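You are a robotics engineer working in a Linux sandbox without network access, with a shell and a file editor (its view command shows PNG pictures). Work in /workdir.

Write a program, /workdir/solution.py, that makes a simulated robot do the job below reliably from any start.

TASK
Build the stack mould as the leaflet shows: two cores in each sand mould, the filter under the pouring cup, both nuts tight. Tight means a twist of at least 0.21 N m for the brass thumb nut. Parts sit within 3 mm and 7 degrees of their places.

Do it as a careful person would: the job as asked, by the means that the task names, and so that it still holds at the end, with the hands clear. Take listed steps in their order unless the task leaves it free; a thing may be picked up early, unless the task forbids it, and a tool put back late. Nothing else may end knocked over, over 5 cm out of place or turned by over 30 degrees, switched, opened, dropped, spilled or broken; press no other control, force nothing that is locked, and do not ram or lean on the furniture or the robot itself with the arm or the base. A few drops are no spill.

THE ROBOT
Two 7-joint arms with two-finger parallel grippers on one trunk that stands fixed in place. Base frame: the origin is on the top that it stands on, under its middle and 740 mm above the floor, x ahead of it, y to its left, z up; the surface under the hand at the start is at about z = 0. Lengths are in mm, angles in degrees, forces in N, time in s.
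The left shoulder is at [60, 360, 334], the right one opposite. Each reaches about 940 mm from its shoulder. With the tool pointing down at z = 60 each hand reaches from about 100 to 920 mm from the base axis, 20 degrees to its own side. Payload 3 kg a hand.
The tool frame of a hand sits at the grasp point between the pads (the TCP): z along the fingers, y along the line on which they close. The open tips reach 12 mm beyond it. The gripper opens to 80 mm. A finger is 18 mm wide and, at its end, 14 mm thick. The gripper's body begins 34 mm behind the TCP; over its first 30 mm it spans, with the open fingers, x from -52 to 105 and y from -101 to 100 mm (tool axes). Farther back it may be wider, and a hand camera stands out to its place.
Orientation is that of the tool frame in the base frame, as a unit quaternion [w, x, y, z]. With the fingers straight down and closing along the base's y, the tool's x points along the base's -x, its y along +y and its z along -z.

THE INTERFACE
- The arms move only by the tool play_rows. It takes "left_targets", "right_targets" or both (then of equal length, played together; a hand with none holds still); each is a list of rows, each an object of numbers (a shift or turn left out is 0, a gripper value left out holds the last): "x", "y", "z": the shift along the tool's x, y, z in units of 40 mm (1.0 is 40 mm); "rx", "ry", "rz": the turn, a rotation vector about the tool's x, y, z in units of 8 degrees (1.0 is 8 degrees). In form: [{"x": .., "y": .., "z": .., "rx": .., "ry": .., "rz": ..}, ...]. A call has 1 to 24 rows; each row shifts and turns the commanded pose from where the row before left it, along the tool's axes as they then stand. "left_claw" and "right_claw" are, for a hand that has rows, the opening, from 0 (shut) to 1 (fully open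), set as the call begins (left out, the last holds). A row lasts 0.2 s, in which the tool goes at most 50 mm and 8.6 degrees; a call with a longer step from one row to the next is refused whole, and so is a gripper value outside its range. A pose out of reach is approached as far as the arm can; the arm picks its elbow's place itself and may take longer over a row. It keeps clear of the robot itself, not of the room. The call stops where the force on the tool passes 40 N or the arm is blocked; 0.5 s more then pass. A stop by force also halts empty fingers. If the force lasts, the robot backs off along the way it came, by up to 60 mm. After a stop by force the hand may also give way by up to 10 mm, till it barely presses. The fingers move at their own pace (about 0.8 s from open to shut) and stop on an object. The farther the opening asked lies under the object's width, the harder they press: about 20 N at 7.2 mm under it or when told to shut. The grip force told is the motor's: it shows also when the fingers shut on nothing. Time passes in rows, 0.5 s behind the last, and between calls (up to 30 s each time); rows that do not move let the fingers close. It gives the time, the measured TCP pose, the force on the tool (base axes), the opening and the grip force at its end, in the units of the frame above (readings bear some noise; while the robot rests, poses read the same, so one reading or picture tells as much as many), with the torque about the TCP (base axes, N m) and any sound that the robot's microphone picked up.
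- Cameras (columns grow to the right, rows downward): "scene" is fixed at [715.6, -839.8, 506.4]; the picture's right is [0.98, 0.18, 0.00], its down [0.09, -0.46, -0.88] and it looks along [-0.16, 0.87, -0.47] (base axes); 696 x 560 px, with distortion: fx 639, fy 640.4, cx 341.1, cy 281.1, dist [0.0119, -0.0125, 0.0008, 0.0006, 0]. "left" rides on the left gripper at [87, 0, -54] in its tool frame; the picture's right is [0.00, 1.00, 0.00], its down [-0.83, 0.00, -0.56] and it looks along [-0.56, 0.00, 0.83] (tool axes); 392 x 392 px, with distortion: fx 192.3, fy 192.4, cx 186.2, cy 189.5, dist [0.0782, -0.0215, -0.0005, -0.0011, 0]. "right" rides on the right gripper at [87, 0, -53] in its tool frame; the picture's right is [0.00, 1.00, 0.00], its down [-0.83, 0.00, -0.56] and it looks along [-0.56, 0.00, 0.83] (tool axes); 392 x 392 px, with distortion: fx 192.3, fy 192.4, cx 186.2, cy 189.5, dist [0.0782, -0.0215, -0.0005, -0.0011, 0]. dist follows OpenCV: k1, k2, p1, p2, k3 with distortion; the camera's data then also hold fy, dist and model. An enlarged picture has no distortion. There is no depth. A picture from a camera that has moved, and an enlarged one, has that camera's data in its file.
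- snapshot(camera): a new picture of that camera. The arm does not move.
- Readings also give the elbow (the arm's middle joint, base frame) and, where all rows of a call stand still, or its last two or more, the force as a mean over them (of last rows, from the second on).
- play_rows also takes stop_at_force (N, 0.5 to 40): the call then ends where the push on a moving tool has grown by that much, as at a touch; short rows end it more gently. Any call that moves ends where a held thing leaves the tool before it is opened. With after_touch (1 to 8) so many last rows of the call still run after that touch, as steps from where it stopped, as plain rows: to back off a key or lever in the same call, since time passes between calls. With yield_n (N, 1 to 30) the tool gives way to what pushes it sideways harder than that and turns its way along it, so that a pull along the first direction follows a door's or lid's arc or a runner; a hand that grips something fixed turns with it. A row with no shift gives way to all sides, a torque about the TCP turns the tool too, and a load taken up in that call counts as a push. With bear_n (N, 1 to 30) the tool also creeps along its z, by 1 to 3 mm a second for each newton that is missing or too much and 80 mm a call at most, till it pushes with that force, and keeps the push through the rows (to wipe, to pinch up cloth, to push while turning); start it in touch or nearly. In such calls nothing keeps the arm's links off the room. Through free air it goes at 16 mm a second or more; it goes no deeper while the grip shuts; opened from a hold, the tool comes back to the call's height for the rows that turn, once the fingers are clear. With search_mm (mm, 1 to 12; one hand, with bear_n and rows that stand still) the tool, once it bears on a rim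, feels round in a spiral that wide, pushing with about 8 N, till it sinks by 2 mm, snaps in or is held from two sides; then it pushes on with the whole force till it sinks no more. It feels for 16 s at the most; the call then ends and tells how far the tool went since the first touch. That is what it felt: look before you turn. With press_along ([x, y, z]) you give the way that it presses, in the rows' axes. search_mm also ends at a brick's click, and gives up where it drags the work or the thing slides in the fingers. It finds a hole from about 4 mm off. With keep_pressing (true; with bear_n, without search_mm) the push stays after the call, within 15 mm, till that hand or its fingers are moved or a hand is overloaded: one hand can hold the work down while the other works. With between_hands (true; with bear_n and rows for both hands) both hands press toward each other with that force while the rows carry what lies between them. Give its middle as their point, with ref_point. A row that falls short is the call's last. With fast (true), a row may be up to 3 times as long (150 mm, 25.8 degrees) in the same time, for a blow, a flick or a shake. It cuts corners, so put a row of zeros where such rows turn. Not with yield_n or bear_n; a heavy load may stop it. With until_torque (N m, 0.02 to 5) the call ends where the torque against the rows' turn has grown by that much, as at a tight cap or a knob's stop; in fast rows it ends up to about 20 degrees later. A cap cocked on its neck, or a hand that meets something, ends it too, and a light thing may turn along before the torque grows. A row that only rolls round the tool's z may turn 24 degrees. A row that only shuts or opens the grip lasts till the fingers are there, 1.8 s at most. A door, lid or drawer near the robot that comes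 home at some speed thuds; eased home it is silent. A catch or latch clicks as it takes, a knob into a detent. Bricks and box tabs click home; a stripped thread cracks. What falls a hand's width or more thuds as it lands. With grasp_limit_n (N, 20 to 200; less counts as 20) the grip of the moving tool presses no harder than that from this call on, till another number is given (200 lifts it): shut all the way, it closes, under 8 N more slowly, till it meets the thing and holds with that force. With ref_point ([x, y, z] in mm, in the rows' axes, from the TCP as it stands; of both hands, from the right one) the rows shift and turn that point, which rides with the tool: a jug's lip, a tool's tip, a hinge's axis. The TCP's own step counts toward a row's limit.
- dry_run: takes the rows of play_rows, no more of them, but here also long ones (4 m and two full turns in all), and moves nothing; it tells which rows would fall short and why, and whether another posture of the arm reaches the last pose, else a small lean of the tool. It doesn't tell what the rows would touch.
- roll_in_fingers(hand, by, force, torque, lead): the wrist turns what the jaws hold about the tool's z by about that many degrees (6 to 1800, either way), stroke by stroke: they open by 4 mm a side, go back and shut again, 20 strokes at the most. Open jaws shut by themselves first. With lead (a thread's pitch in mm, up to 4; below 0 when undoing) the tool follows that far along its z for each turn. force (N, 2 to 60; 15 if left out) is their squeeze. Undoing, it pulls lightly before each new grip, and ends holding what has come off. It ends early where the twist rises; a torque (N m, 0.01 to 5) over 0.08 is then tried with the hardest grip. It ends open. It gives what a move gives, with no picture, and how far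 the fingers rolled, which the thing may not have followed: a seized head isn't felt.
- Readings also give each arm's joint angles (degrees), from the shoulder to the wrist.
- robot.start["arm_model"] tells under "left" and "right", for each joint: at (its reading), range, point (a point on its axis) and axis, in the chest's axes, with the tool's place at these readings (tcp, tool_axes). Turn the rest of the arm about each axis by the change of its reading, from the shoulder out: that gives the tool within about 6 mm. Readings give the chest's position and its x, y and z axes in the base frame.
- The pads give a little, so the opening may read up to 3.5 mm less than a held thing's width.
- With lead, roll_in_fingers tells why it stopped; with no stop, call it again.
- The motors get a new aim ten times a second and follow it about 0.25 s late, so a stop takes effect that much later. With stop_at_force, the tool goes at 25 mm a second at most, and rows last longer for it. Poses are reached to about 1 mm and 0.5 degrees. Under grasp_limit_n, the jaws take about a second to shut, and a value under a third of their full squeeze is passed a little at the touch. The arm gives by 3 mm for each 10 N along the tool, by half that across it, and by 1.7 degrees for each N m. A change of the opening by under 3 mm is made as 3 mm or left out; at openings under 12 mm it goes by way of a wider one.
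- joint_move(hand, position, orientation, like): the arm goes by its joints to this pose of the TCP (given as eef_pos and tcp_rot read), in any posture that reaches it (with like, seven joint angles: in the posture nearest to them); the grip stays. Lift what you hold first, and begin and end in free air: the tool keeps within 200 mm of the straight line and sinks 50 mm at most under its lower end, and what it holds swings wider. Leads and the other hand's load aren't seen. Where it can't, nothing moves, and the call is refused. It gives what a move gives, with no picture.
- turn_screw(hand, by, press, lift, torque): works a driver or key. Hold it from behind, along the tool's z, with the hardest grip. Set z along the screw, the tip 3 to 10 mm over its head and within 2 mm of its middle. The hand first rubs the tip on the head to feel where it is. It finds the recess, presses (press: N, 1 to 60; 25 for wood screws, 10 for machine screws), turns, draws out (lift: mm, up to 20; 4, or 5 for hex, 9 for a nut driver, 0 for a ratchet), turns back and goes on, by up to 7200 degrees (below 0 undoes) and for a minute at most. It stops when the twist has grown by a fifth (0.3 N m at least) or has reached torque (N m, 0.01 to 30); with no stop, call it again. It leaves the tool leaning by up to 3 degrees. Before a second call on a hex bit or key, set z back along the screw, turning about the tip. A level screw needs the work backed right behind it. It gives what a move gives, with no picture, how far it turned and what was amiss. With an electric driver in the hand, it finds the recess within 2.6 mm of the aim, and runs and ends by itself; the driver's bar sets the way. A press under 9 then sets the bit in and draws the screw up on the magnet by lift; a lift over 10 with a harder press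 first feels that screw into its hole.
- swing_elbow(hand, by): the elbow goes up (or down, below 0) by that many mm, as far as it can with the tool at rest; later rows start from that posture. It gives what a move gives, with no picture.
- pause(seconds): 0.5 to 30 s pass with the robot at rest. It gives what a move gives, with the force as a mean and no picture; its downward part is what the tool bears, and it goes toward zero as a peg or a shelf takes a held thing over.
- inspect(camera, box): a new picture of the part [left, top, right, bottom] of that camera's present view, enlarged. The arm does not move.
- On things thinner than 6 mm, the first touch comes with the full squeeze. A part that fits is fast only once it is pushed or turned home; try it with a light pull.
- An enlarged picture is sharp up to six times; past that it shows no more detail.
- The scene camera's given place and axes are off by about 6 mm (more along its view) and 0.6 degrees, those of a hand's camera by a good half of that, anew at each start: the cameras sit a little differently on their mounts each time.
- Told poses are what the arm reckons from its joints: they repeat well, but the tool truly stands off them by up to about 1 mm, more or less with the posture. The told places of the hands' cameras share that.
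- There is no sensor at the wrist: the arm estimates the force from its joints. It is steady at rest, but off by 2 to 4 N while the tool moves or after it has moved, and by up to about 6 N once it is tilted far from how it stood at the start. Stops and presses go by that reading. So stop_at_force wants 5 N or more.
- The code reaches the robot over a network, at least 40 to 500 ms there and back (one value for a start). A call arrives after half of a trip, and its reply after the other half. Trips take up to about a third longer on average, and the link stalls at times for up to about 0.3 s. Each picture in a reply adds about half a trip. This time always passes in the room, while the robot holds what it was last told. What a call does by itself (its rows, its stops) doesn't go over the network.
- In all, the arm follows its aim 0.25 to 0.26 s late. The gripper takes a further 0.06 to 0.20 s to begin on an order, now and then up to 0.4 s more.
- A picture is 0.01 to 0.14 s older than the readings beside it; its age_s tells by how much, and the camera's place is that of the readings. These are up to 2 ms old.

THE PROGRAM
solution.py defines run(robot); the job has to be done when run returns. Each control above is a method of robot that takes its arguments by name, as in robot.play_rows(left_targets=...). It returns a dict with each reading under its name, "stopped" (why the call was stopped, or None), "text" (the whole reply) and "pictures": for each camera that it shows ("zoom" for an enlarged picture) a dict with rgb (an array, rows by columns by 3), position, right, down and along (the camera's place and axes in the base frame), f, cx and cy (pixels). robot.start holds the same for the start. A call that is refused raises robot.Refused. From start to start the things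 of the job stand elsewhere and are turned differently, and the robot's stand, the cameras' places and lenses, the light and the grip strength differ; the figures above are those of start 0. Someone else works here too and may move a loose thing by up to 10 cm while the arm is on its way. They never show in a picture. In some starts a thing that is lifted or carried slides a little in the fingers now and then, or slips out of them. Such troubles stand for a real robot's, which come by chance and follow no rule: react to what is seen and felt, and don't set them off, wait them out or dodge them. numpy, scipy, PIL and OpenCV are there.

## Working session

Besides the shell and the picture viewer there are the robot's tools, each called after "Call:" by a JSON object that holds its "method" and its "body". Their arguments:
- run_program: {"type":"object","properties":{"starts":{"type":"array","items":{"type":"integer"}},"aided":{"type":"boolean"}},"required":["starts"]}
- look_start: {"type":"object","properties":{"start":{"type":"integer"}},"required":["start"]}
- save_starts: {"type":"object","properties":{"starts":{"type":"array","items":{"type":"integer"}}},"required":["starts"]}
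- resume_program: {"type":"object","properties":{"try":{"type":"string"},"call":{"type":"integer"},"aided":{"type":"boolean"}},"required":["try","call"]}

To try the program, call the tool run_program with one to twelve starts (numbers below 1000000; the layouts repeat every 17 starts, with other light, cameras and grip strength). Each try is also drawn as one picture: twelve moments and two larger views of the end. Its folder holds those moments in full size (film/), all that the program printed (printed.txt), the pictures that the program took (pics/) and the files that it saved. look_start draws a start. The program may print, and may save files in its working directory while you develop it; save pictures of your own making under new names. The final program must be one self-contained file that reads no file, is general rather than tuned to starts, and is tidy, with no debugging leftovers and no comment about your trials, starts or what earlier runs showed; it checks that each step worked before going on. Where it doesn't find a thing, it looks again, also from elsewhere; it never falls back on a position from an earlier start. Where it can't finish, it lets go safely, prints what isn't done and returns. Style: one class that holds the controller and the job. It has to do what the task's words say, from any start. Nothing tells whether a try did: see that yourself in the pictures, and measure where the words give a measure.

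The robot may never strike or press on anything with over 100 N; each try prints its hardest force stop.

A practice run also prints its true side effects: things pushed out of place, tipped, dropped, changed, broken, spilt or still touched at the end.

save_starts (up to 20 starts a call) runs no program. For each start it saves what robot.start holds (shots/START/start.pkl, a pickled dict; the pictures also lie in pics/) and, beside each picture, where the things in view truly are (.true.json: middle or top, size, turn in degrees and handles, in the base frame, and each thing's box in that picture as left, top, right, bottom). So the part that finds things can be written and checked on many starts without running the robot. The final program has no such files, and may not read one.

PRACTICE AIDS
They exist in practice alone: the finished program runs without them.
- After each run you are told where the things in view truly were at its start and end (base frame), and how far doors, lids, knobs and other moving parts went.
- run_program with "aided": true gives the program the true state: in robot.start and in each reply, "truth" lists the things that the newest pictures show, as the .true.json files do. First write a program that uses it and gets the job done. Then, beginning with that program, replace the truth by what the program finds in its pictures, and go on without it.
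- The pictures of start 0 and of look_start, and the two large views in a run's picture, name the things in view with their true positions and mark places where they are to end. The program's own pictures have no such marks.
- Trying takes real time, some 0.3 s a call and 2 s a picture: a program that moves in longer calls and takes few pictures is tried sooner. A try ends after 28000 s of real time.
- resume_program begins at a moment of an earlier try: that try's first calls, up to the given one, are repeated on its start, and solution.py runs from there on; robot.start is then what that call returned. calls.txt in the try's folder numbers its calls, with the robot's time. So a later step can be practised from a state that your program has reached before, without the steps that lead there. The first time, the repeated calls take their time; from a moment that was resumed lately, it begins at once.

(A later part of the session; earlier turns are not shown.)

```bash
cd /workdir; grep -n -m1 "STEP" runs/019_start37/printed.txt; awk '/^STEP/{f=1} f' runs/019_start37/printed.txt | head -62
```

```text
35:STEP 17 mould 0 call 55 t 60 real 91
STEP 17 mould 0 call 55 t 60 real 91
  PLAN mould [454.2 218.8  24.8] yaw 2.8 lean 1.2 s0.74 left final True c2.2 [418.3 195.6  45.3] tw 72 tilt 12 roll -1 -> [408.4  37.4  51. ] tw 70 tilt 12 roll 0
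      #57 t89 r n24 [ 400.7 -470.5  328.9] e[ 0.7 -0.5 -1.1] r0.3 F[-0.  0.  0.] w79.9 g0.1  
      #58 t92 l n11 [417.7 195.6 106.5] e[-0.6 -0.  -0.2] r0.3 F[-0.  0. -0.] w25.1 g0.1  
   confirm v32 True mould [454.8 220.5  25.7] yaw 2.5 lean 0.9 s0.74 moved [0.6 1.8 0.9] sup [0.83] | true [455.0, 221.0, 24.0] -177.0 0
      #60 t94 l n4 [418.5 197.7  62.1] e[-0.2  0.3 -0.2] r0.4 F[ 0. -1.  0.] w25.1 g0.0  
   confirm v33 True mould [454.8 220.7  26. ] yaw 2.5 lean 0.7 s0.74 moved [-0.   0.2  0.3] sup [0.72 0.72] | true [455.0, 221.0, 24.0] -177.0 0
      #62 t95 l n2 [418.4 197.7  56.7] e[-0.3  0.1  0.7] r0.5 F[-0. -1. -1.] w25.1 g0.0  
      #63 t96 l n4 [419.1 197.6  45.9] e[ 0.4  0.  -0.3] r0.2 F[-0. -0.  1.] w25.1 g0.1  
      #64 t97 l n1 [419.4 197.5  45.9] e[ 0.3 -0.1  0. ] r0.3 F[ 1. -0.  1.] w11.3 g37.8  
      #65 t99 l n3 [419.3 197.7  61.6] e[-0.1  0.2 -0.3] r0.3 F[ 0. -1. -4.] w11.1 g37.6  
      #66 t101 l n9 [489.7  64.2 281.9] e[-1.2  0.7  0.2] r0.0 F[-1. -0. -3.] w11.1 g38.2  
   holder v34 base [451.   49.6  98. ] yaw 161.9 lean 0.0 s0.50 moved [0.64 2.75 1.05] sup [0.62] | true [451.0, 49.0, 97.0] 162.0 0
      #68 t103 l n6 [409.8  39.9 242.5] e[ 0.3 -0.3 -0.2] r0.3 F[ 0. -0. -4.] w11.1 g38.1  
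   held v35 turn 2.4 shift [0.89 0.59 2.5 ] sup [0.77] mould [450.   50.6 221.3] yaw -18.0 lean 2.1 s0.00 | true [450.0, 50.0, 219.0] 162.0 2
      #70 t105 l n2 [409.6  38.7 237.4] e[-0.3 -0.2  0.1] r0.4 F[-1. -0. -3.] w11.1 g37.2  
      #71 t106 l n2 [410.   38.7 233. ] e[ 0.1 -0.2  0.2] r0.2 F[-0. -1. -3.] w11.1 g38.6  
      #72 t108 l n8 [410.6  38.9 219.9] e[ 0.7  0.  -0.4] r0.1 F[-0. -0. -3.] w11.1 g37.9  
   held v36 turn 0.6 shift [ 0.04 -0.1   0.14] sup [0.81] mould [451.6  50.1 200.1] yaw -18.1 lean 0.5 s0.00 | true [451.0, 50.0, 198.0] 162.0 0
      #74 t110 l n21 [411.5  38.5 200.8] e[  1.6  -0.4 144.5] r0.8 F[-1. -0. -2.] w11.1 g38.6 stopped in row 4 (left hand): the force on the tool changed  
   !play: the mould is not in the fingers
   !insert: the mould is not in the fingers
   !attempt: the mould is not in the fingers
Trying again: the mould is not in the fingers
      #76 t115 l n12 [439.7 370.8 440.6] e[ 0.1  0.2 -0.4] r0.2 F[-1.  0.  0.] w79.4 g0.1  
      #83 t118 l n7 [650.  330.7 440.6] e[ 0.4  0.1 -0.4] r0.1 F[-0. -0.  1.] w79.4 g0.1  
      #90 t122 l n10 [399.2 469.2 330.1] e[-0.8 -0.8  0.1] r0.2 F[ 1. -1.  1.] w79.4 g0.1  
      #91 t125 r n11 [ 252.2 -188.8  441.1] e[-0.4  0.2 -0.3] r0.3 F[ 1.  0. -1.] w79.9 g0.1  
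      #98 t129 r n10 [ 563.2 -129.   440.5] e[ 0.6 -0.  -0.9] r0.4 F[ 0. -1. -0.] w79.9 g0.0  
     mould [ 420.7 -152.7   25.2] yaw 13.6 lean 0.2 s0.83
     mould [ 438.6 -354.    25.6] yaw 165.9 lean 0.6 s0.79
     mould [ 463.7 -242.4   25.1] yaw -0.1 lean 2.4 s0.74
     cover [449.9 306.8  22.5] yaw 2.8 lean 1.2 s0.71
     plate [446.2 395.   24.7] yaw 2.6 lean 0.5 s0.69
     mould [430.1  49.7  26.6] yaw 164.3 lean 2.1 s0.61
     core [ 640.5 -133.7   22. ] yaw -0.0 lean 0.0 s0.73
     collar [574.9 358.1  16.1] yaw -0.0 lean 0.0 s0.61
     core [ 585.9 -408.1   12. ] yaw 0.0 lean 0.0 s0.74
     core [ 594.2 -212.3   22. ] yaw -0.0 lean 0.0 s0.69
     core [ 625.3 -244.5   22. ] yaw 0.0 lean 0.0 s0.69
     core [ 626.1 -322.6   22. ] yaw 0.0 lean 0.0 s0.67
     core [ 635.3 -284.8   22. ] yaw 0.0 lean 0.0 s0.70
     core [ 670.6 -271.6   22. ] yaw 0.0 lean 0.0 s0.66
  SURVEY missing [] t 129.3
Trying again: the base is not found
      #105 t147 r n10 [ 296.9 -289.3  440.4] e[ 0.1 -0.  -1. ] r0.4 F[ 1.  0. -0.] w79.9 g0.0  
      #112 t151 r n10 [ 606.4 -228.1  440.4] e[-0.4  1.2 -1. ] r0.3 F[ 0. -1. -1.] w79.9 g0.0  
      #119 t156 r n11 [ 399.2 -469.8  331.4] e[-0.8  0.2  1.4] r0.4 F[1. 0. 0.] w79.9 g0.0  
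      #120 t158 l n8 [485.3 270.9 441.4] e[1.4 0.6 0.4] r0.3 F[ 0.  0. -0.] w79.4 g0.1  
      #127 t162 l n7 [694.2 230.6 441.1] e[0.3 0.3 0.1] r0.3 F[-0. -0. -1.] w79.4 g0.1  
     mould [ 463.9 -241.4   25.2] yaw -0.1 lean 0.5 s0.87
     mould [ 438.7 -353.5   25.5] yaw 165.9 lean 0.7 s0.84
     mould [431.2  50.7  29.4] yaw 161.8 lean 0.3 s0.73
     cover [450.8 307.8  22.6] yaw 2.7 lean 1.9 s0.72
     mould [ 420.7 -152.4   26.1] yaw 13.7 lean 1.2 s0.69
     plate [447.  395.9  24.5] yaw 2.9 lean 0.3 s0.58
     core [ 585.8 -407.6   12. ] yaw 0.0 lean 0.0 s0.71
     filter [585.  213.7  19.1] yaw -0.0 lean 0.0 s0.62
     cup [653.7 294.9  36. ] yaw 0.0 lean 0.0 s0.56
     core [ 594.1 -211.5   22. ] yaw 0.0 lean 0.0 s0.67
     core [ 626.2 -322.3   22. ] yaw -0.0 lean 0.0 s0.67
     core [ 625.4 -243.7   22. ] yaw 0.0 lean 0.0 s0.68
```

```bash
cd /workdir; ls; wc -l src/*; cat src/a_head.py src/b_shapes.py src/c_vision.py
```

```text
dev
lay.py
m1.png
m2.png
pics
runs
shots
solution.py
src
start0
   17 src/a_head.py
  181 src/b_shapes.py
   87 src/c_vision.py
  274 src/d_survey.py
  210 src/e_plan.py
  529 src/f_job.py
 1298 total
"""Builds the stack mould as the leaflet shows.

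The hand cameras find the parts by colour and measure them by fitting their shapes to the edges in the
pictures. Each part is measured before it is gripped, in the fingers, and in its place. Grips are chosen by
the room they leave the hand; a part that lies badly is first stood up on a free spot. Lengths are in mm,
angles in degrees, and poses are 4 x 4 matrices in the base frame.
"""
from functools import lru_cache
from itertools import product
from types import SimpleNamespace as Record

import cv2
import numpy as np
from numpy.linalg import inv, norm
from scipy import ndimage
from scipy.spatial.transform import Rotation


# ---------------------------------------------------------------------------------------------- shapes

def shape(boxes=(), cones=(), bores=()):
    """A solid of boxes (x0, x1, y0, y1, z0, z1) and upright cones (x, z0, z1, r0, r1), less bores (as cones)."""
    a = np.linspace(0, 2 * np.pi, 20, endpoint=False)
    hulls = [np.array(list(product(b[:2], b[2:4], b[4:]))) for b in boxes]
    hulls += [np.vstack([np.c_[x + r * np.cos(a), r * np.sin(a), z + 0 * a] for z, r in ((z0, r0), (z1, r1))])
              for x, z0, z1, r0, r1 in cones]
    return Record(boxes=np.reshape(boxes, (-1, 6)), cones=np.reshape(cones, (-1, 5)), bores=np.reshape(bores, (-1, 5)),
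                  hulls=hulls, extent=norm(np.ptp(np.vstack(hulls), axis=0)[1:]) / 2)


def lathe(profile, places=(0,)):
    """The cones of a round body with this profile of (z, radius) points, one body at each x of places."""
    return [(x, z0, z1, r0, r1) for x in places for (z0, r0), (z1, r1) in zip(profile, profile[1:]) if z1 > z0]


def slab(height, bores):
    """One of the long parts that go over the rods."""
    return shape([(-90, 90, -28, 28, 0, height)], bores=bores + lathe([(-1, 4.9), (height + 1, 4.9)], RODS))


RODS, SEATS = (-75, 75), (-37, 37)
ROD_TOP, BASE_TOP, BOARD_TOP, SEAT_DEPTH, RECESS_DEPTH = 194, 17, 10, 14, 6
SHAPES = {
    'base': shape([(-110, 110, -55, 55, 0, BASE_TOP)], lathe([(BASE_TOP, 4), (192.8, 4), (ROD_TOP, 2.9)], RODS)),
    'tips': shape(cones=lathe([(164, 4), (192.8, 4), (ROD_TOP, 2.9)], RODS)),
    'mould': slab(28, lathe([(-1, 6), (29, 6)]) + lathe([(14, 8.35), (20, 8.35), (20, 18), (29, 18)], SEATS)),
    'cover': slab(24, lathe([(-1, 6), (18, 6), (18, 15.5), (25, 15.5)])),
    'plate': slab(8, lathe([(-1, 22.4), (9, 22.4)])),
    'core': shape(cones=lathe([(0, 6.5), (1.5, 8), (22.5, 8), (24, 6.5)])),
    'filter': shape(cones=lathe([(0, 14), (1, 15), (17, 15), (18, 14)])),
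    'collar': shape(cones=lathe([(0, 11), (12, 11)]), bores=lathe([(-1, 5.9), (1, 4.7), (11, 4.7), (13, 5.9)])),
    'nut': shape(cones=lathe([(0, 8.5), (4.8, 8.5), (4.8, 14.7), (14.6, 14.3)]),
                 bores=lathe([(-1, 4.4), (16, 4.4)])),
    'cup': shape(cones=lathe([(0, 21), (22, 21), (42, 28), (52, 28)]),
                 bores=lathe([(-1, 16.5), (22, 16.5), (42, 23.5), (53, 23.5)])),
}


def hand_shape(opening):
    """The gripper with its camera and wrist, in the tool frame."""
    w = opening / 2
    boxes = [(-21, 21, -102, 102, -65, -34), (-32, 32, -102, 102, -107, -55), (-52, -30, -16, 16, -87, -47),
             (30, 62, -5, 5, -112, -78), (58, 96, -5, 5, -96, -62), (76, 110, -14, 14, -83, -55),
             (88, 104, -14, 14, -55, -47)]
    for y0, y1, z0, z1, x in ((w, w + 14, -8, 12, 9), (w + 3, w + 21, -20, -8, 10), (w + 6, w + 28, -36, -20, 11)):
        boxes += [(-x, x, y0, y1, z0, z1), (-x, x, -y1, -y0, z0, z1)]
    return shape(boxes, [(0, -270, -107, 48, 46)])


# -------------------------------------------------------------------------------------------- geometry

def frame(place=(0, 0, 0), axes=np.eye(3)):
    pose = np.eye(4)
    pose[:3, :3], pose[:3, 3] = axes, place
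    return pose


def turn(vector):
    """Rotation matrix of a rotation vector in radians."""
    return Rotation.from_rotvec(vector).as_matrix()


def spin(yaw):
    return frame(axes=turn([0, 0, np.radians(yaw)]))


def pitch(tilt):
    return frame(axes=turn([0, np.radians(tilt), 0]))


def raised(pose, by):
    return frame((0, 0, by)) @ pose


def carry(pose, points):
    return np.asarray(points, float) @ pose[:3, :3].T + pose[:3, 3]


def unit(v):
    return v / (norm(v, axis=-1, keepdims=True) + 1e-12)


def heading(v):
    return np.degrees(np.arctan2(v[1], v[0]))


def lean(pose):
    """Angle between a pose's z axis and the vertical."""
    return np.degrees(np.arccos(np.clip(pose[2, 2], -1, 1)))


def distance(solid, points):
    """Signed distance of points, given in a solid's own frame, from its surface."""
    def nearest(gaps):
        outside = np.sqrt(sum(np.maximum(g, 0) ** 2 for g in gaps))
        return (outside + np.minimum(np.maximum.reduce(gaps), 0)).min(axis=1, initial=1e6)

    def cones(c):
        radius = c[:, 3] + (c[:, 4] - c[:, 3]) * np.clip((z - c[:, 1]) / (c[:, 2] - c[:, 1]), 0, 1)
        return nearest([np.hypot(x - c[:, 0], y) - radius, np.maximum(c[:, 1] - z, z - c[:, 2])]) if len(c) else 1e6

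    x, y, z = points.T[:, :, None]
    b = solid.boxes
    boxes = nearest([np.maximum(b[:, 2 * k] - v, v - b[:, 2 * k + 1]) for k, v in enumerate((x, y, z))]) if len(b) else 1e6
    return np.maximum(np.minimum(boxes, cones(solid.cones)), -cones(solid.bores))


def contours(solid, eye):
    """Points and directions along a solid's edges and along its outline as seen from eye, in its own frame."""
    points, ways = [], []

    def line(a, b):
        a, b = np.array(a, float), np.array(b, float)
        count = int(np.clip(norm(b - a) / 1.5, 1, 30))
        points.append(a + (b - a) * (np.arange(count)[:, None] + 0.5) / count)
        ways.append(np.tile(unit(b - a), (count, 1)))

    for box in solid.boxes:
        for k, corner in product(range(3), product((0, 1), repeat=3)):
            if not corner[k]:
                line(*[[box[2 * i] if not (corner[i] or (i == k and end)) else box[2 * i + 1] for i in range(3)]
                       for end in (0, 1)])
    for x, z0, z1, r0, r1 in solid.cones:
        reach = np.hypot(eye[0] - x, eye[1]) + 1e-9
        cosine = (r0 + (r1 - r0) * (eye[2] - z0) / (z1 - z0)) / reach
        if abs(cosine) < 1:
            for a in np.arctan2(eye[1], eye[0] - x) + np.arccos(cosine) * np.array([-1, 1]):
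                line((x + r0 * np.cos(a), r0 * np.sin(a), z0), (x + r1 * np.cos(a), r1 * np.sin(a), z1))
    top = max([*solid.boxes[:, 5], *solid.cones[:, 2]])
    rings = {(x, z, np.interp(z, (z0, z1), (r0, r1)))
             for x, z0, z1, r0, r1 in [*solid.cones, *solid.bores] for z in (max(z0, 0), min(z1, top))}
    for x, z, r in sorted(rings):
        a = np.linspace(0, 2 * np.pi, int(np.clip(4 * r, 16, 40)), endpoint=False)
        points.append(np.c_[x + r * np.cos(a), r * np.sin(a), np.full_like(a, z)])
        ways.append(np.c_[-np.sin(a), np.cos(a), 0 * a])
    points, ways = np.vstack(points), np.vstack(ways)
    real = np.abs(distance(solid, points)) < 0.3
    return points[real], ways[real]


def unobstructed(points, eye, things):
    """Which points can be seen from eye past the things, found by stepping along each line of sight."""
    ways, far = unit(eye - points), norm(eye - points, axis=1)
    seen = np.ones(len(points), bool)
    for thing in things:
        inward = inv(thing.pose)
        starts, steps = carry(inward, points), ways @ inward[:3, :3].T
        gone, live = np.full(len(points), 0.8), np.flatnonzero(seen)
        for k in range(24):
            gap = distance(thing.solid, starts[live] + gone[live, None] * steps[live])
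            seen[live[gap < -0.12]] = False
            gone[live] += np.maximum(gap, 0.6 + 0.25 * k)
            live = live[(gap >= -0.12) & (gone[live] < far[live] - 30)]
            if not len(live):
                break
    return seen


HEIGHT = {kind: max([*s.boxes[:, 5], *s.cones[:, 2]]) for kind, s in SHAPES.items()}
EDGE_CONTRAST = 6
LONG, SYMMETRIC = ('base', 'mould', 'cover', 'plate'), ('core', 'collar', 'filter')


def part(kind, pose):
    return Record(kind=kind, solid=SHAPES[kind], pose=pose, score=0, studied=False)


def middle(thing):
    return carry(thing.pose, (0, 0, HEIGHT[thing.kind] / 2))


def corners(thing):
    return carry(thing.pose, np.vstack(thing.solid.hulls))


def underside(thing):
    return corners(thing)[:, 2].min()


# ---------------------------------------------------------------------------------------------- vision

def told_camera(picture):
    axes = Rotation.from_matrix(np.c_[picture['right'], picture['down'], picture['along']])
    return frame(picture['position'], axes.as_matrix())


def camera_of(view):
    """Where the camera stood for a view: as told, with the correction found for its mount."""
    return view.tool @ view.correction @ view.mount


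def project(view, points):
    local = carry(inv(camera_of(view)), points)
    depth = np.maximum(local[..., 2:], 1)
    return view.f * local[..., :2] / depth + view.centre, depth[..., 0]


def sample(image, pixels):
    return cv2.remap(image, np.float32(pixels), None, cv2.INTER_LINEAR, borderMode=cv2.BORDER_REPLICATE)


def find_edges(thing, view, others, span):
    """Looks for picture edges up to span mm to either side of each visible contour point of a thing."""
    eye = camera_of(view)[:3, 3]
    local, ways = contours(thing.solid, carry(inv(thing.pose), eye))
    points = carry(thing.pose, local)
    pixels, depth = project(view, points)
    along = project(view, points + 0.5 * ways @ thing.pose[:3, :3].T)[0] - pixels
    keep = np.flatnonzero((np.abs(pixels - view.image.shape[0] / 2) < view.image.shape[0] / 2 - 4).all(axis=1)
                          & (depth > 30) & (norm(along, axis=1) > 0.12 * view.f / depth))
    keep = keep[unobstructed(points[keep], eye, [thing, view.gripper, *view.screens, *others])]
    if len(keep) < 4:
        return None
    pixels, along, scale = pixels[keep], unit(along[keep]), view.f / depth[keep]
    across = along @ [[0, 1], [-1, 0]]
    half = int(np.clip(span * np.median(scale), 3, 45)) + 2
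    offsets = np.arange(-half, half + 1)
    line = pixels[:, None] + offsets[:, None] * across[:, None]
    profile = sum(sample(view.image, line + s * along[:, None]) for s in (-1.5, 0, 1.5)) / 3
    slope = norm(profile[:, 2:] - profile[:, :-2], axis=2)
    before, peak, after = slope[:, :-2], slope[:, 1:-1], slope[:, 2:]
    strength = (peak > before) * (peak >= after) * peak ** 3 / (peak ** 3 + EDGE_CONTRAST ** 3)
    where = offsets[2:-2] + 0.5 * (after - before) / np.maximum(2 * peak - before - after, 1e-3).clip(min=np.abs(after - before))
    return Record(view=view, local=local[keep], pixels=pixels, across=across, scale=scale, where=where, strength=strength)


def fit(thing, views, slack, span, others=(), calibrate=False):
    """Moves a thing so that its contours meet the edges in the views; returns the share that do, per view.

    slack tells how far it may turn (degrees) and shift (mm) about and along the base's axes. With calibrate,
    the correction of the views' camera mount is found along with it.
    """
    slack = np.r_[np.radians(slack[:3]), slack[3:], np.array([0.01] * 3 + [5] * 3) * calibrate] + 1e-6
    moved, support = np.zeros(12), np.zeros(len(views))
    for width in [span / 3 ** k for k in range(3) if span / 3 ** k > 1.5] + [1.3]:
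        edges = [find_edges(thing, view, others, 1.5 * width) for view in views]
        for blur in np.geomspace(0.7 * width, 0.2 * width, 5):
            pivot = middle(thing)
            matrix, vector = np.diag(slack ** -2), -moved / slack ** 2
            for k, e in enumerate(edges):
                if e is None:
                    continue
                points, camera = carry(thing.pose, e.local), camera_of(e.view)
                pixels, depth = project(e.view, points)
                gaps = e.where - ((pixels - e.pixels) * e.across).sum(axis=1, keepdims=True)
                sigma = np.maximum(blur * e.scale, 0.7)
                pull = e.strength * np.exp(-0.5 * (gaps / sigma[:, None]) ** 2)
                total = pull.sum(axis=1)
                support[k] = np.mean(np.minimum(total, 1))
                inward = -((pixels - e.view.centre) * e.across).sum(axis=1)
                push = np.c_[e.view.f * e.across, inward] @ camera[:3, :3].T / depth[:, None]
                tool = e.view.tool
                jacobian = np.c_[np.cross(points - pivot, push), push,
                                 -np.cross(points - tool[:3, 3], push) @ tool[:3, :3], -push @ tool[:3, :3]]
                weight = 0.1 / (sigma ** 2 * (total + 0.15))
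                matrix += (jacobian.T * (weight * total)) @ jacobian
                vector += jacobian.T @ (weight * (pull * gaps).sum(axis=1))
            step = np.linalg.solve(matrix, vector)
            moved += step
            thing.pose = frame(pivot + step[3:6], turn(step[:3])) @ frame(-pivot) @ thing.pose
            if calibrate:
                views[0].correction[:] = frame(step[9:], turn(step[6:9])) @ views[0].correction
    return support
```

```bash
cd /workdir; cat src/d_survey.py
```

```text
# Colours as (log red/green, log blue/green), once the table has been brought to its own entry.
COLOURS = {'table': (-0.22, -0.03), 'board': (0.08, -0.07), 'grey': (-0.02, 0.03), 'white': (9, 9),
           'mould': (0.08, -0.31), 'cover': (0.35, -0.15), 'plate': (-0.17, 0.3), 'nut': (0.23, -0.78), 'cup': (0.6, -0.58)}
LABEL, COVERED = {name: k + 1 for k, name in enumerate(COLOURS)}, 10
LOOKS = {'base': ('grey',), 'mould': ('mould',), 'cover': ('cover',), 'plate': ('plate',), 'core': ('white', 'grey'),
         'filter': ('white', 'grey'), 'collar': ('white', 'grey'), 'nut': ('nut', 'mould'), 'cup': ('cup', 'cover', 'nut', 'mould')}
MAP_CORNER, MAP_SIZE = np.array([0, -700]), (1100, 1500)
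LEAFLET_TOP, BIN_RIM, BIN_TOP, PILE_TOP = 280, 77, 105, 40


def tint(image):
    """Two colour ratios and the brightness of each pixel, as logarithms."""
    r, g, b = cv2.split(np.log(cv2.GaussianBlur(image, (0, 0), 1) + 8))
    return np.dstack([r - g, b - g, g])


def colour_cast(views):
    """How far a camera's colours are off, judged by the green table."""
    pixels = np.vstack([tint(v.image)[::4, ::4, :2].reshape(-1, 2) for v in views])
    return np.median(pixels[(pixels[:, 0] < -0.13) & (pixels[:, 0] + pixels[:, 1] < -0.14)], axis=0) - COLOURS['table']


def label(view, cast):
    """The nearest of COLOURS for each pixel, or 0 on the gripper; greys that outshine the ground count as white."""
    t = tint(view.image)
    labels = 1 + np.argmin([(t[..., 0] - cast[0] - a) ** 2 + (t[..., 1] - cast[1] - b) ** 2 for a, b in COLOURS.values()], axis=0)
    board, grey = labels == LABEL['board'], labels == LABEL['grey']
    ground = np.r_[t[labels == LABEL['table'], 2], t[board, 2] + 0.45, np.median(t[..., 2])]
    labels[(grey | board) & (t[..., 2] > np.median(ground) + 0.15)] = LABEL['white']
    return np.uint8(labels) * (1 - silhouette(view.gripper, view))


def silhouette(thing, view):
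    """The pixels that a thing covers in a view."""
    mask = np.zeros(view.image.shape[:2], np.uint8)
    for hull in thing.solid.hulls:
        pixels, depth = project(view, carry(thing.pose, hull))
        if (depth > 5).sum() > 2:
            cv2.fillConvexPoly(mask, np.int32(16 * cv2.convexHull(np.float32(pixels[depth > 5]))), 1, shift=4)
    return mask


def cut_out(view, thing, size=80):
    """A small square view round a thing, whose image tells which pixels have that thing's colours."""
    pixel, depth = project(view, middle(thing))
    scale = size * depth / view.f / (2.6 * thing.solid.extent + 20)
    warp = np.c_[scale * np.eye(2), size / 2 - scale * pixel]
    labels = cv2.warpAffine(view.labels, warp, (size, size), flags=cv2.INTER_NEAREST)
    mask = ndimage.binary_fill_holes(np.isin(labels, [LABEL[name] for name in LOOKS[thing.kind]]))
    return Record(**{**vars(view), 'f': view.f * scale, 'centre': (view.centre - pixel) * scale + size / 2,
                     'image': np.float32(np.where(labels > 0, mask, 0.5))})


def likeness(thing, cut, play=0):
    """How well a thing's colours fill its silhouette and end there, and the best shift of up to play pixels."""
    inside = silhouette(thing, cut)
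    round_it = cv2.dilate(inside, disc(3)) - inside
    template = np.float32(inside / max(inside.sum(), 1) - round_it / max(round_it.sum(), 1))
    _, score, _, where = cv2.minMaxLoc(cv2.matchTemplate(np.pad(cut.image, play), template, cv2.TM_CCORR))
    return score, np.array(where) - play


def showing(thing, views):
    """Those of the views that have a thing in the picture, the fullest first."""
    def share(view):
        pixels, depth = project(view, corners(thing))
        return np.mean((np.abs(pixels - len(view.image) / 2) < len(view.image) / 2).all(axis=1) & (depth > 30))

    return sorted((view for view in views if share(view) > (0.2 if thing.kind in LONG else 0.6)), key=share, reverse=True)


def axis_turns():
    """Turns that point the z axis all round, about 20 degrees apart; the first leaves it upright."""
    return [turn(np.radians(tip) * np.array([np.cos(a), np.sin(a), 0])) for tip in range(0, 181, 18)
            for a in np.linspace(0, 2 * np.pi, max(1, round(18 * np.sin(np.radians(tip)))), endpoint=False)]


def recognise(kind, place, views, level, others):
    """The best pose for a round part near a place, as a thing with its score: first by colour, then by edges.

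    It is taken to stand upright on the level; without one, it is tried at all angles and at any height.
    """
    def centred(axes):
        return part(kind, frame(place, axes) @ frame((0, 0, -HEIGHT[kind] / 2)))

    def matched(axes):
        guess, weights = centred(axes), np.array([1e-4, 1e-4, 0.01 if loose else 100])
        matrix, vector = np.diag(weights), weights * (place + [0, 0, 0 if loose else level - underside(guess)])
        for cut in cuts:
            score, shift = likeness(guess, cut, 12)
            camera = camera_of(cut)
            ray = unit(camera[:3, :3] @ [*(project(cut, place)[0] + shift - cut.centre), cut.f])
            across = max(score, 0) ** 2 * (np.eye(3) - np.outer(ray, ray))
            matrix, vector, guess.score = matrix + across, vector + across @ camera[:3, 3], guess.score + score
        guess.pose[:3, 3] += np.linalg.solve(matrix, vector) - place
        return guess

    loose, cuts = level is None, [cut_out(view, centred(np.eye(3))) for view in views]
    turns = [axes for axes in axis_turns() if kind not in SYMMETRIC or axes[2, 2] > -0.01] if loose else [np.eye(3)]
    guesses = sorted(map(matched, turns), key=lambda g: -g.score)[:5]
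    for guess in guesses:
        support = fit(guess, views, (12, 12, 12, 3, 3, 3) if loose else (0, 0, 0, 3, 3, 0.2), 2.5, others)
        guess.score = (np.mean(support) + np.mean([likeness(guess, cut)[0] for cut in cuts])) / 2 - 0.05 * loose
    return max(guesses, key=lambda g: g.score)


def from_above(views, z, known=()):
    """Lays the views' labels on the level z, as a map of 1 mm cells; where a known thing shows, it is COVERED."""
    out = np.zeros(MAP_SIZE, np.uint8)
    for view in views:
        labels = view.labels.copy()
        labels[cv2.dilate(sum((silhouette(thing, view) for thing in known), 0 * labels), disc(2)) > 0] = COVERED
        cells = np.array([[0, 1, MAP_CORNER[0]], [1, 0, MAP_CORNER[1]], [0, 0, z], [0, 0, 1]])
        lens = np.array([[view.f, 0, view.centre[0]], [0, view.f, view.centre[1]], [0, 0, 1]])
        cv2.warpPerspective(labels, lens @ inv(camera_of(view))[:3] @ cells, MAP_SIZE[::-1], out,
                            cv2.INTER_NEAREST | cv2.WARP_INVERSE_MAP, cv2.BORDER_TRANSPARENT)
    return out


def disc(radius):
    return cv2.getStructuringElement(cv2.MORPH_ELLIPSE, (2 * radius + 1,) * 2)


def opened(mask, radius):
    return cv2.morphologyEx(np.uint8(mask), cv2.MORPH_OPEN, disc(radius)) > 0


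def rectangles(mask, length, width):
    """Poses on the level 0 at which a rectangle of this size fills a map's mask and little lies round it."""
    coarse = cv2.resize(np.float32(mask), None, fx=0.2, fy=0.2, interpolation=cv2.INTER_AREA)
    x, y = 5 * np.mgrid[-29:30, -29:30]
    yaws, scores = np.arange(0, 180, 5), []
    for a in np.radians(yaws):
        beyond = np.maximum(np.abs(x * np.cos(a) + y * np.sin(a)) - length / 2, np.abs(y * np.cos(a) - x * np.sin(a)) - width / 2)
        inside, round_it = beyond < -1, (beyond > 3) & (beyond < 18)
        scores.append(cv2.filter2D(coarse, -1, np.float32(inside / inside.sum() - round_it / round_it.sum())))
    best = np.max(scores, axis=0)
    peaks = np.argwhere((best == ndimage.maximum_filter(best, 9)) & (best > 0.4))
    return [frame((*(MAP_CORNER + 5 * p + 2), 0)) @ spin(yaws[np.argmax([s[tuple(p)] for s in scores])]) for p in peaks]


def spots(mask, ground, smallest, largest):
    """Middles of the patches of a map's mask that have about the right area and lie on the ground."""
    count, patches, stats, middles = cv2.connectedComponentsWithStats(np.uint8(mask))
    for k in range(1, count):
        left, top, w, h, area = stats[k]
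        if smallest < area < largest and max(w, h) < 2.2 * np.sqrt(largest):
            window = np.s_[max(top - 12, 0):top + h + 12, max(left - 12, 0):left + w + 12]
            if ground[window][patches[window] != k].mean() > 0.35:
                yield MAP_CORNER + middles[k][::-1]


def past_table(stations):
    """Map of how far each cell lies past the table's far edge, which is the longest edge of all that is green."""
    green = opened(np.any([from_above(views, 0) == LABEL['table'] for views in stations], axis=0), 5)
    patches = ndimage.label(cv2.dilate(np.uint8(green), np.ones((61, 61))))[0]
    green &= patches == np.bincount(patches[green]).argmax()
    outline = cv2.approxPolyDP(cv2.convexHull(np.int32(np.argwhere(green))), 4, True)[:, 0]
    outward = (np.roll(outline, -1, axis=0) - outline) @ [[0, -1], [1, 0]]
    edge = np.argmax(norm(outward, axis=1) * (unit(outward)[:, 0] > 0.3))
    return (np.moveaxis(np.indices(MAP_SIZE), 0, 2) - outline[edge]) @ unit(outward[edge])


def draw_heights(heights, things):
    """Raises a map of heights to the tops of things."""
    hulls = [carry(thing.pose, hull) for thing in things for hull in thing.solid.hulls]
    tops = np.zeros_like(heights)
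    for hull in sorted(hulls, key=lambda h: h[:, 2].max()):
        outline = cv2.convexHull(np.float32(hull[:, :2] - MAP_CORNER))[:, 0, ::-1]
        cv2.fillConvexPoly(tops, np.int32(16 * outline), hull[:, 2].max(), shift=4)
    return np.maximum(heights, tops)


def height_at(heights, points):
    cells = np.clip(np.int32(np.asarray(points)[..., :2] - MAP_CORNER + 0.5), 0, np.array(MAP_SIZE) - 1)
    return heights[cells[..., 0], cells[..., 1]]


def bench_heights(stations, past, long_parts):
    """Map of the height of all that is no part: the table, the boards under the long parts, and the clutter."""
    maps = [from_above(views, 0, long_parts) for views in stations]
    has = {name: np.any([m == k for m in maps], axis=0) for name, k in LABEL.items()}
    heights = np.zeros(MAP_SIZE, np.float32)
    brown = opened(np.any([from_above(views, BOARD_TOP) == LABEL['board'] for views in stations], axis=0) & (past < 0), 4)
    under = draw_heights(heights, [t for t in long_parts if t.kind != 'base']) > 0
    patches = ndimage.label(cv2.dilate(np.uint8(brown | under), disc(3)))[0]
    for k in np.unique(patches[under]):
        if (brown & (patches == k)).sum() > 10000:
            outline = cv2.boxPoints(cv2.minAreaRect(cv2.findNonZero(np.uint8(brown & (patches == k)))))
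            cv2.fillConvexPoly(heights, np.int32(16 * outline), BOARD_TOP, shift=4)
    other = np.any([(m > 0) & (m != COVERED) for m in maps], axis=0) & ~opened(has['table'], 2)
    clutter = opened(other & (heights == 0) & ~under & (past < 0), 32)
    inside = cv2.distanceTransform(np.uint8(clutter), cv2.DIST_L2, 3)
    patches, count = ndimage.label(clutter)
    for patch in (patches == k + 1 for k in range(count)):
        if (has['nut'] | has['cup'])[patch].mean() < 0.1:
            heights[patch] = np.minimum(60 + 2.2 * inside[patch], LEAFLET_TOP)
        else:
            heights[patch] = np.minimum(BIN_RIM + 0.6 * inside[patch], PILE_TOP if has['nut'][patch].mean() > 0.75 else BIN_TOP)
    return heights


def sightings(views, table, known, long):
    """What looks like a long or a round part in the views from one place, as (the kinds it may be, rough pose)."""
    eye, seen = camera_of(views[0])[:3, 3], from_above(views, 20, known)
    has = {name: (seen == k) & table for name, k in LABEL.items()}
    ground, neutral = has['table'] | has['board'] | (seen == COVERED), has['grey'] | has['white']

    def at(z, place):
        return eye + (np.r_[place[:2], 20] - eye) * (eye[2] - z) / (eye[2] - 20)

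    if long:
        for kind, mask, size, foot, top in (('base', has['grey'], (220, 110), 0, 15), ('mould', has['mould'], (180, 56), 10, 30),
                                            ('cover', has['cover'], (180, 56), 10, 28), ('plate', has['plate'], (180, 56), 20, 26)):
            for pose in rectangles(mask, *size):
                yield (kind,), frame((*at(top, pose[:, 3])[:2], foot), pose[:3, :3])
        return
    white = cv2.morphologyEx(np.uint8(has['white']), cv2.MORPH_CLOSE, disc(4))
    for kinds, mask, smallest, largest in ((('cup',), opened(has['cup'], 1), 700, 5000), (('nut',), opened(has['nut'], 2), 200, 1200),
                                           (SYMMETRIC, opened(white, 4), 90, 1200), (SYMMETRIC, opened(neutral, 5), 150, 1400)):
        for place in spots(mask, ground, smallest, largest):
            yield kinds, frame(at(7 + 0.55 * HEIGHT[kinds[0]], place))


def vacant(point, things):
    return all(distance(t.solid, carry(inv(t.pose), [point]))[0] > 5 for t in things)


def sure(thing):
    """Whether a far view is enough to go by for a thing."""
    return thing.kind in LONG or lean(thing.pose) < 0.1 and thing.score > (0.56 if thing.kind in SYMMETRIC else 0.45)


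def find_long_parts(stations, table, known):
    """The long parts, besides the known things, that the views from several stations bear out."""
    guesses = [part(kinds[0], pose) for views in stations for kinds, pose in sightings(views, table, known, True)]
    for thing in guesses:
        seen, tip = showing(thing, sum(stations, [])), 0 if thing.kind == 'base' else 6
        fit(thing, seen, (0, 0, 5, 8, 8, 0), 9)
        thing.score = np.mean(sorted(fit(thing, seen, (tip, tip, 3, 4, 4, 0.7 * tip), 4))[-2:] or 0)
    found = []
    for thing in sorted(guesses, key=lambda t: -t.score):
        if thing.score > 0.4 and all(vacant(carry(thing.pose, (x, 0, 4)), known + found) for x in (-60, 0, 60)):
            found.append(thing)
    return found


def identify(kinds, place, views, bench, others=(), enough=0.62):
    """The likeliest round part of these kinds near a place; tipped poses are tried unless an upright one scores enough."""
    upright = [recognise(kind, place, views, level, others) for kind in kinds for level in (0, BOARD_TOP)]
    for thing in upright:
        ring = carry(thing.pose, [(5, 0, 0), (-5, 0, 0), (0, 5, 0), (0, -5, 0)])
        thing.score -= abs(min(height_at(bench, ring).max(), BOARD_TOP) - thing.pose[2, 3]) / 40
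    best = max(upright, key=lambda t: t.score)
    if best.score > enough:
        return best
    return max([best] + [recognise(kind, place, views, None, others) for kind in kinds], key=lambda t: t.score)


def find_round_parts(stations, table, bench, known):
    """The round parts, besides the known things, that the views from several stations bear out."""
    found, tried = [], []
    for kinds, pose in [guess for views in stations for guess in sightings(views, table, known, False)]:
        place = pose[:3, 3]
        if height_at(bench, place) > 50 or not vacant(place, known + found) or any(norm(place - p) < 4 for p in tried):
            continue
        tried.append(place)
        seen = [view for views in stations for view in showing(part(kinds[0], pose), views)[:1]]
        if seen:
            thing = identify(kinds, place, sorted(seen, key=lambda v: norm(camera_of(v)[:3, 3] - place))[:3], bench)
            if thing.score > 0.36 and vacant(middle(thing), known + found):
                found.append(thing)
    return found
```

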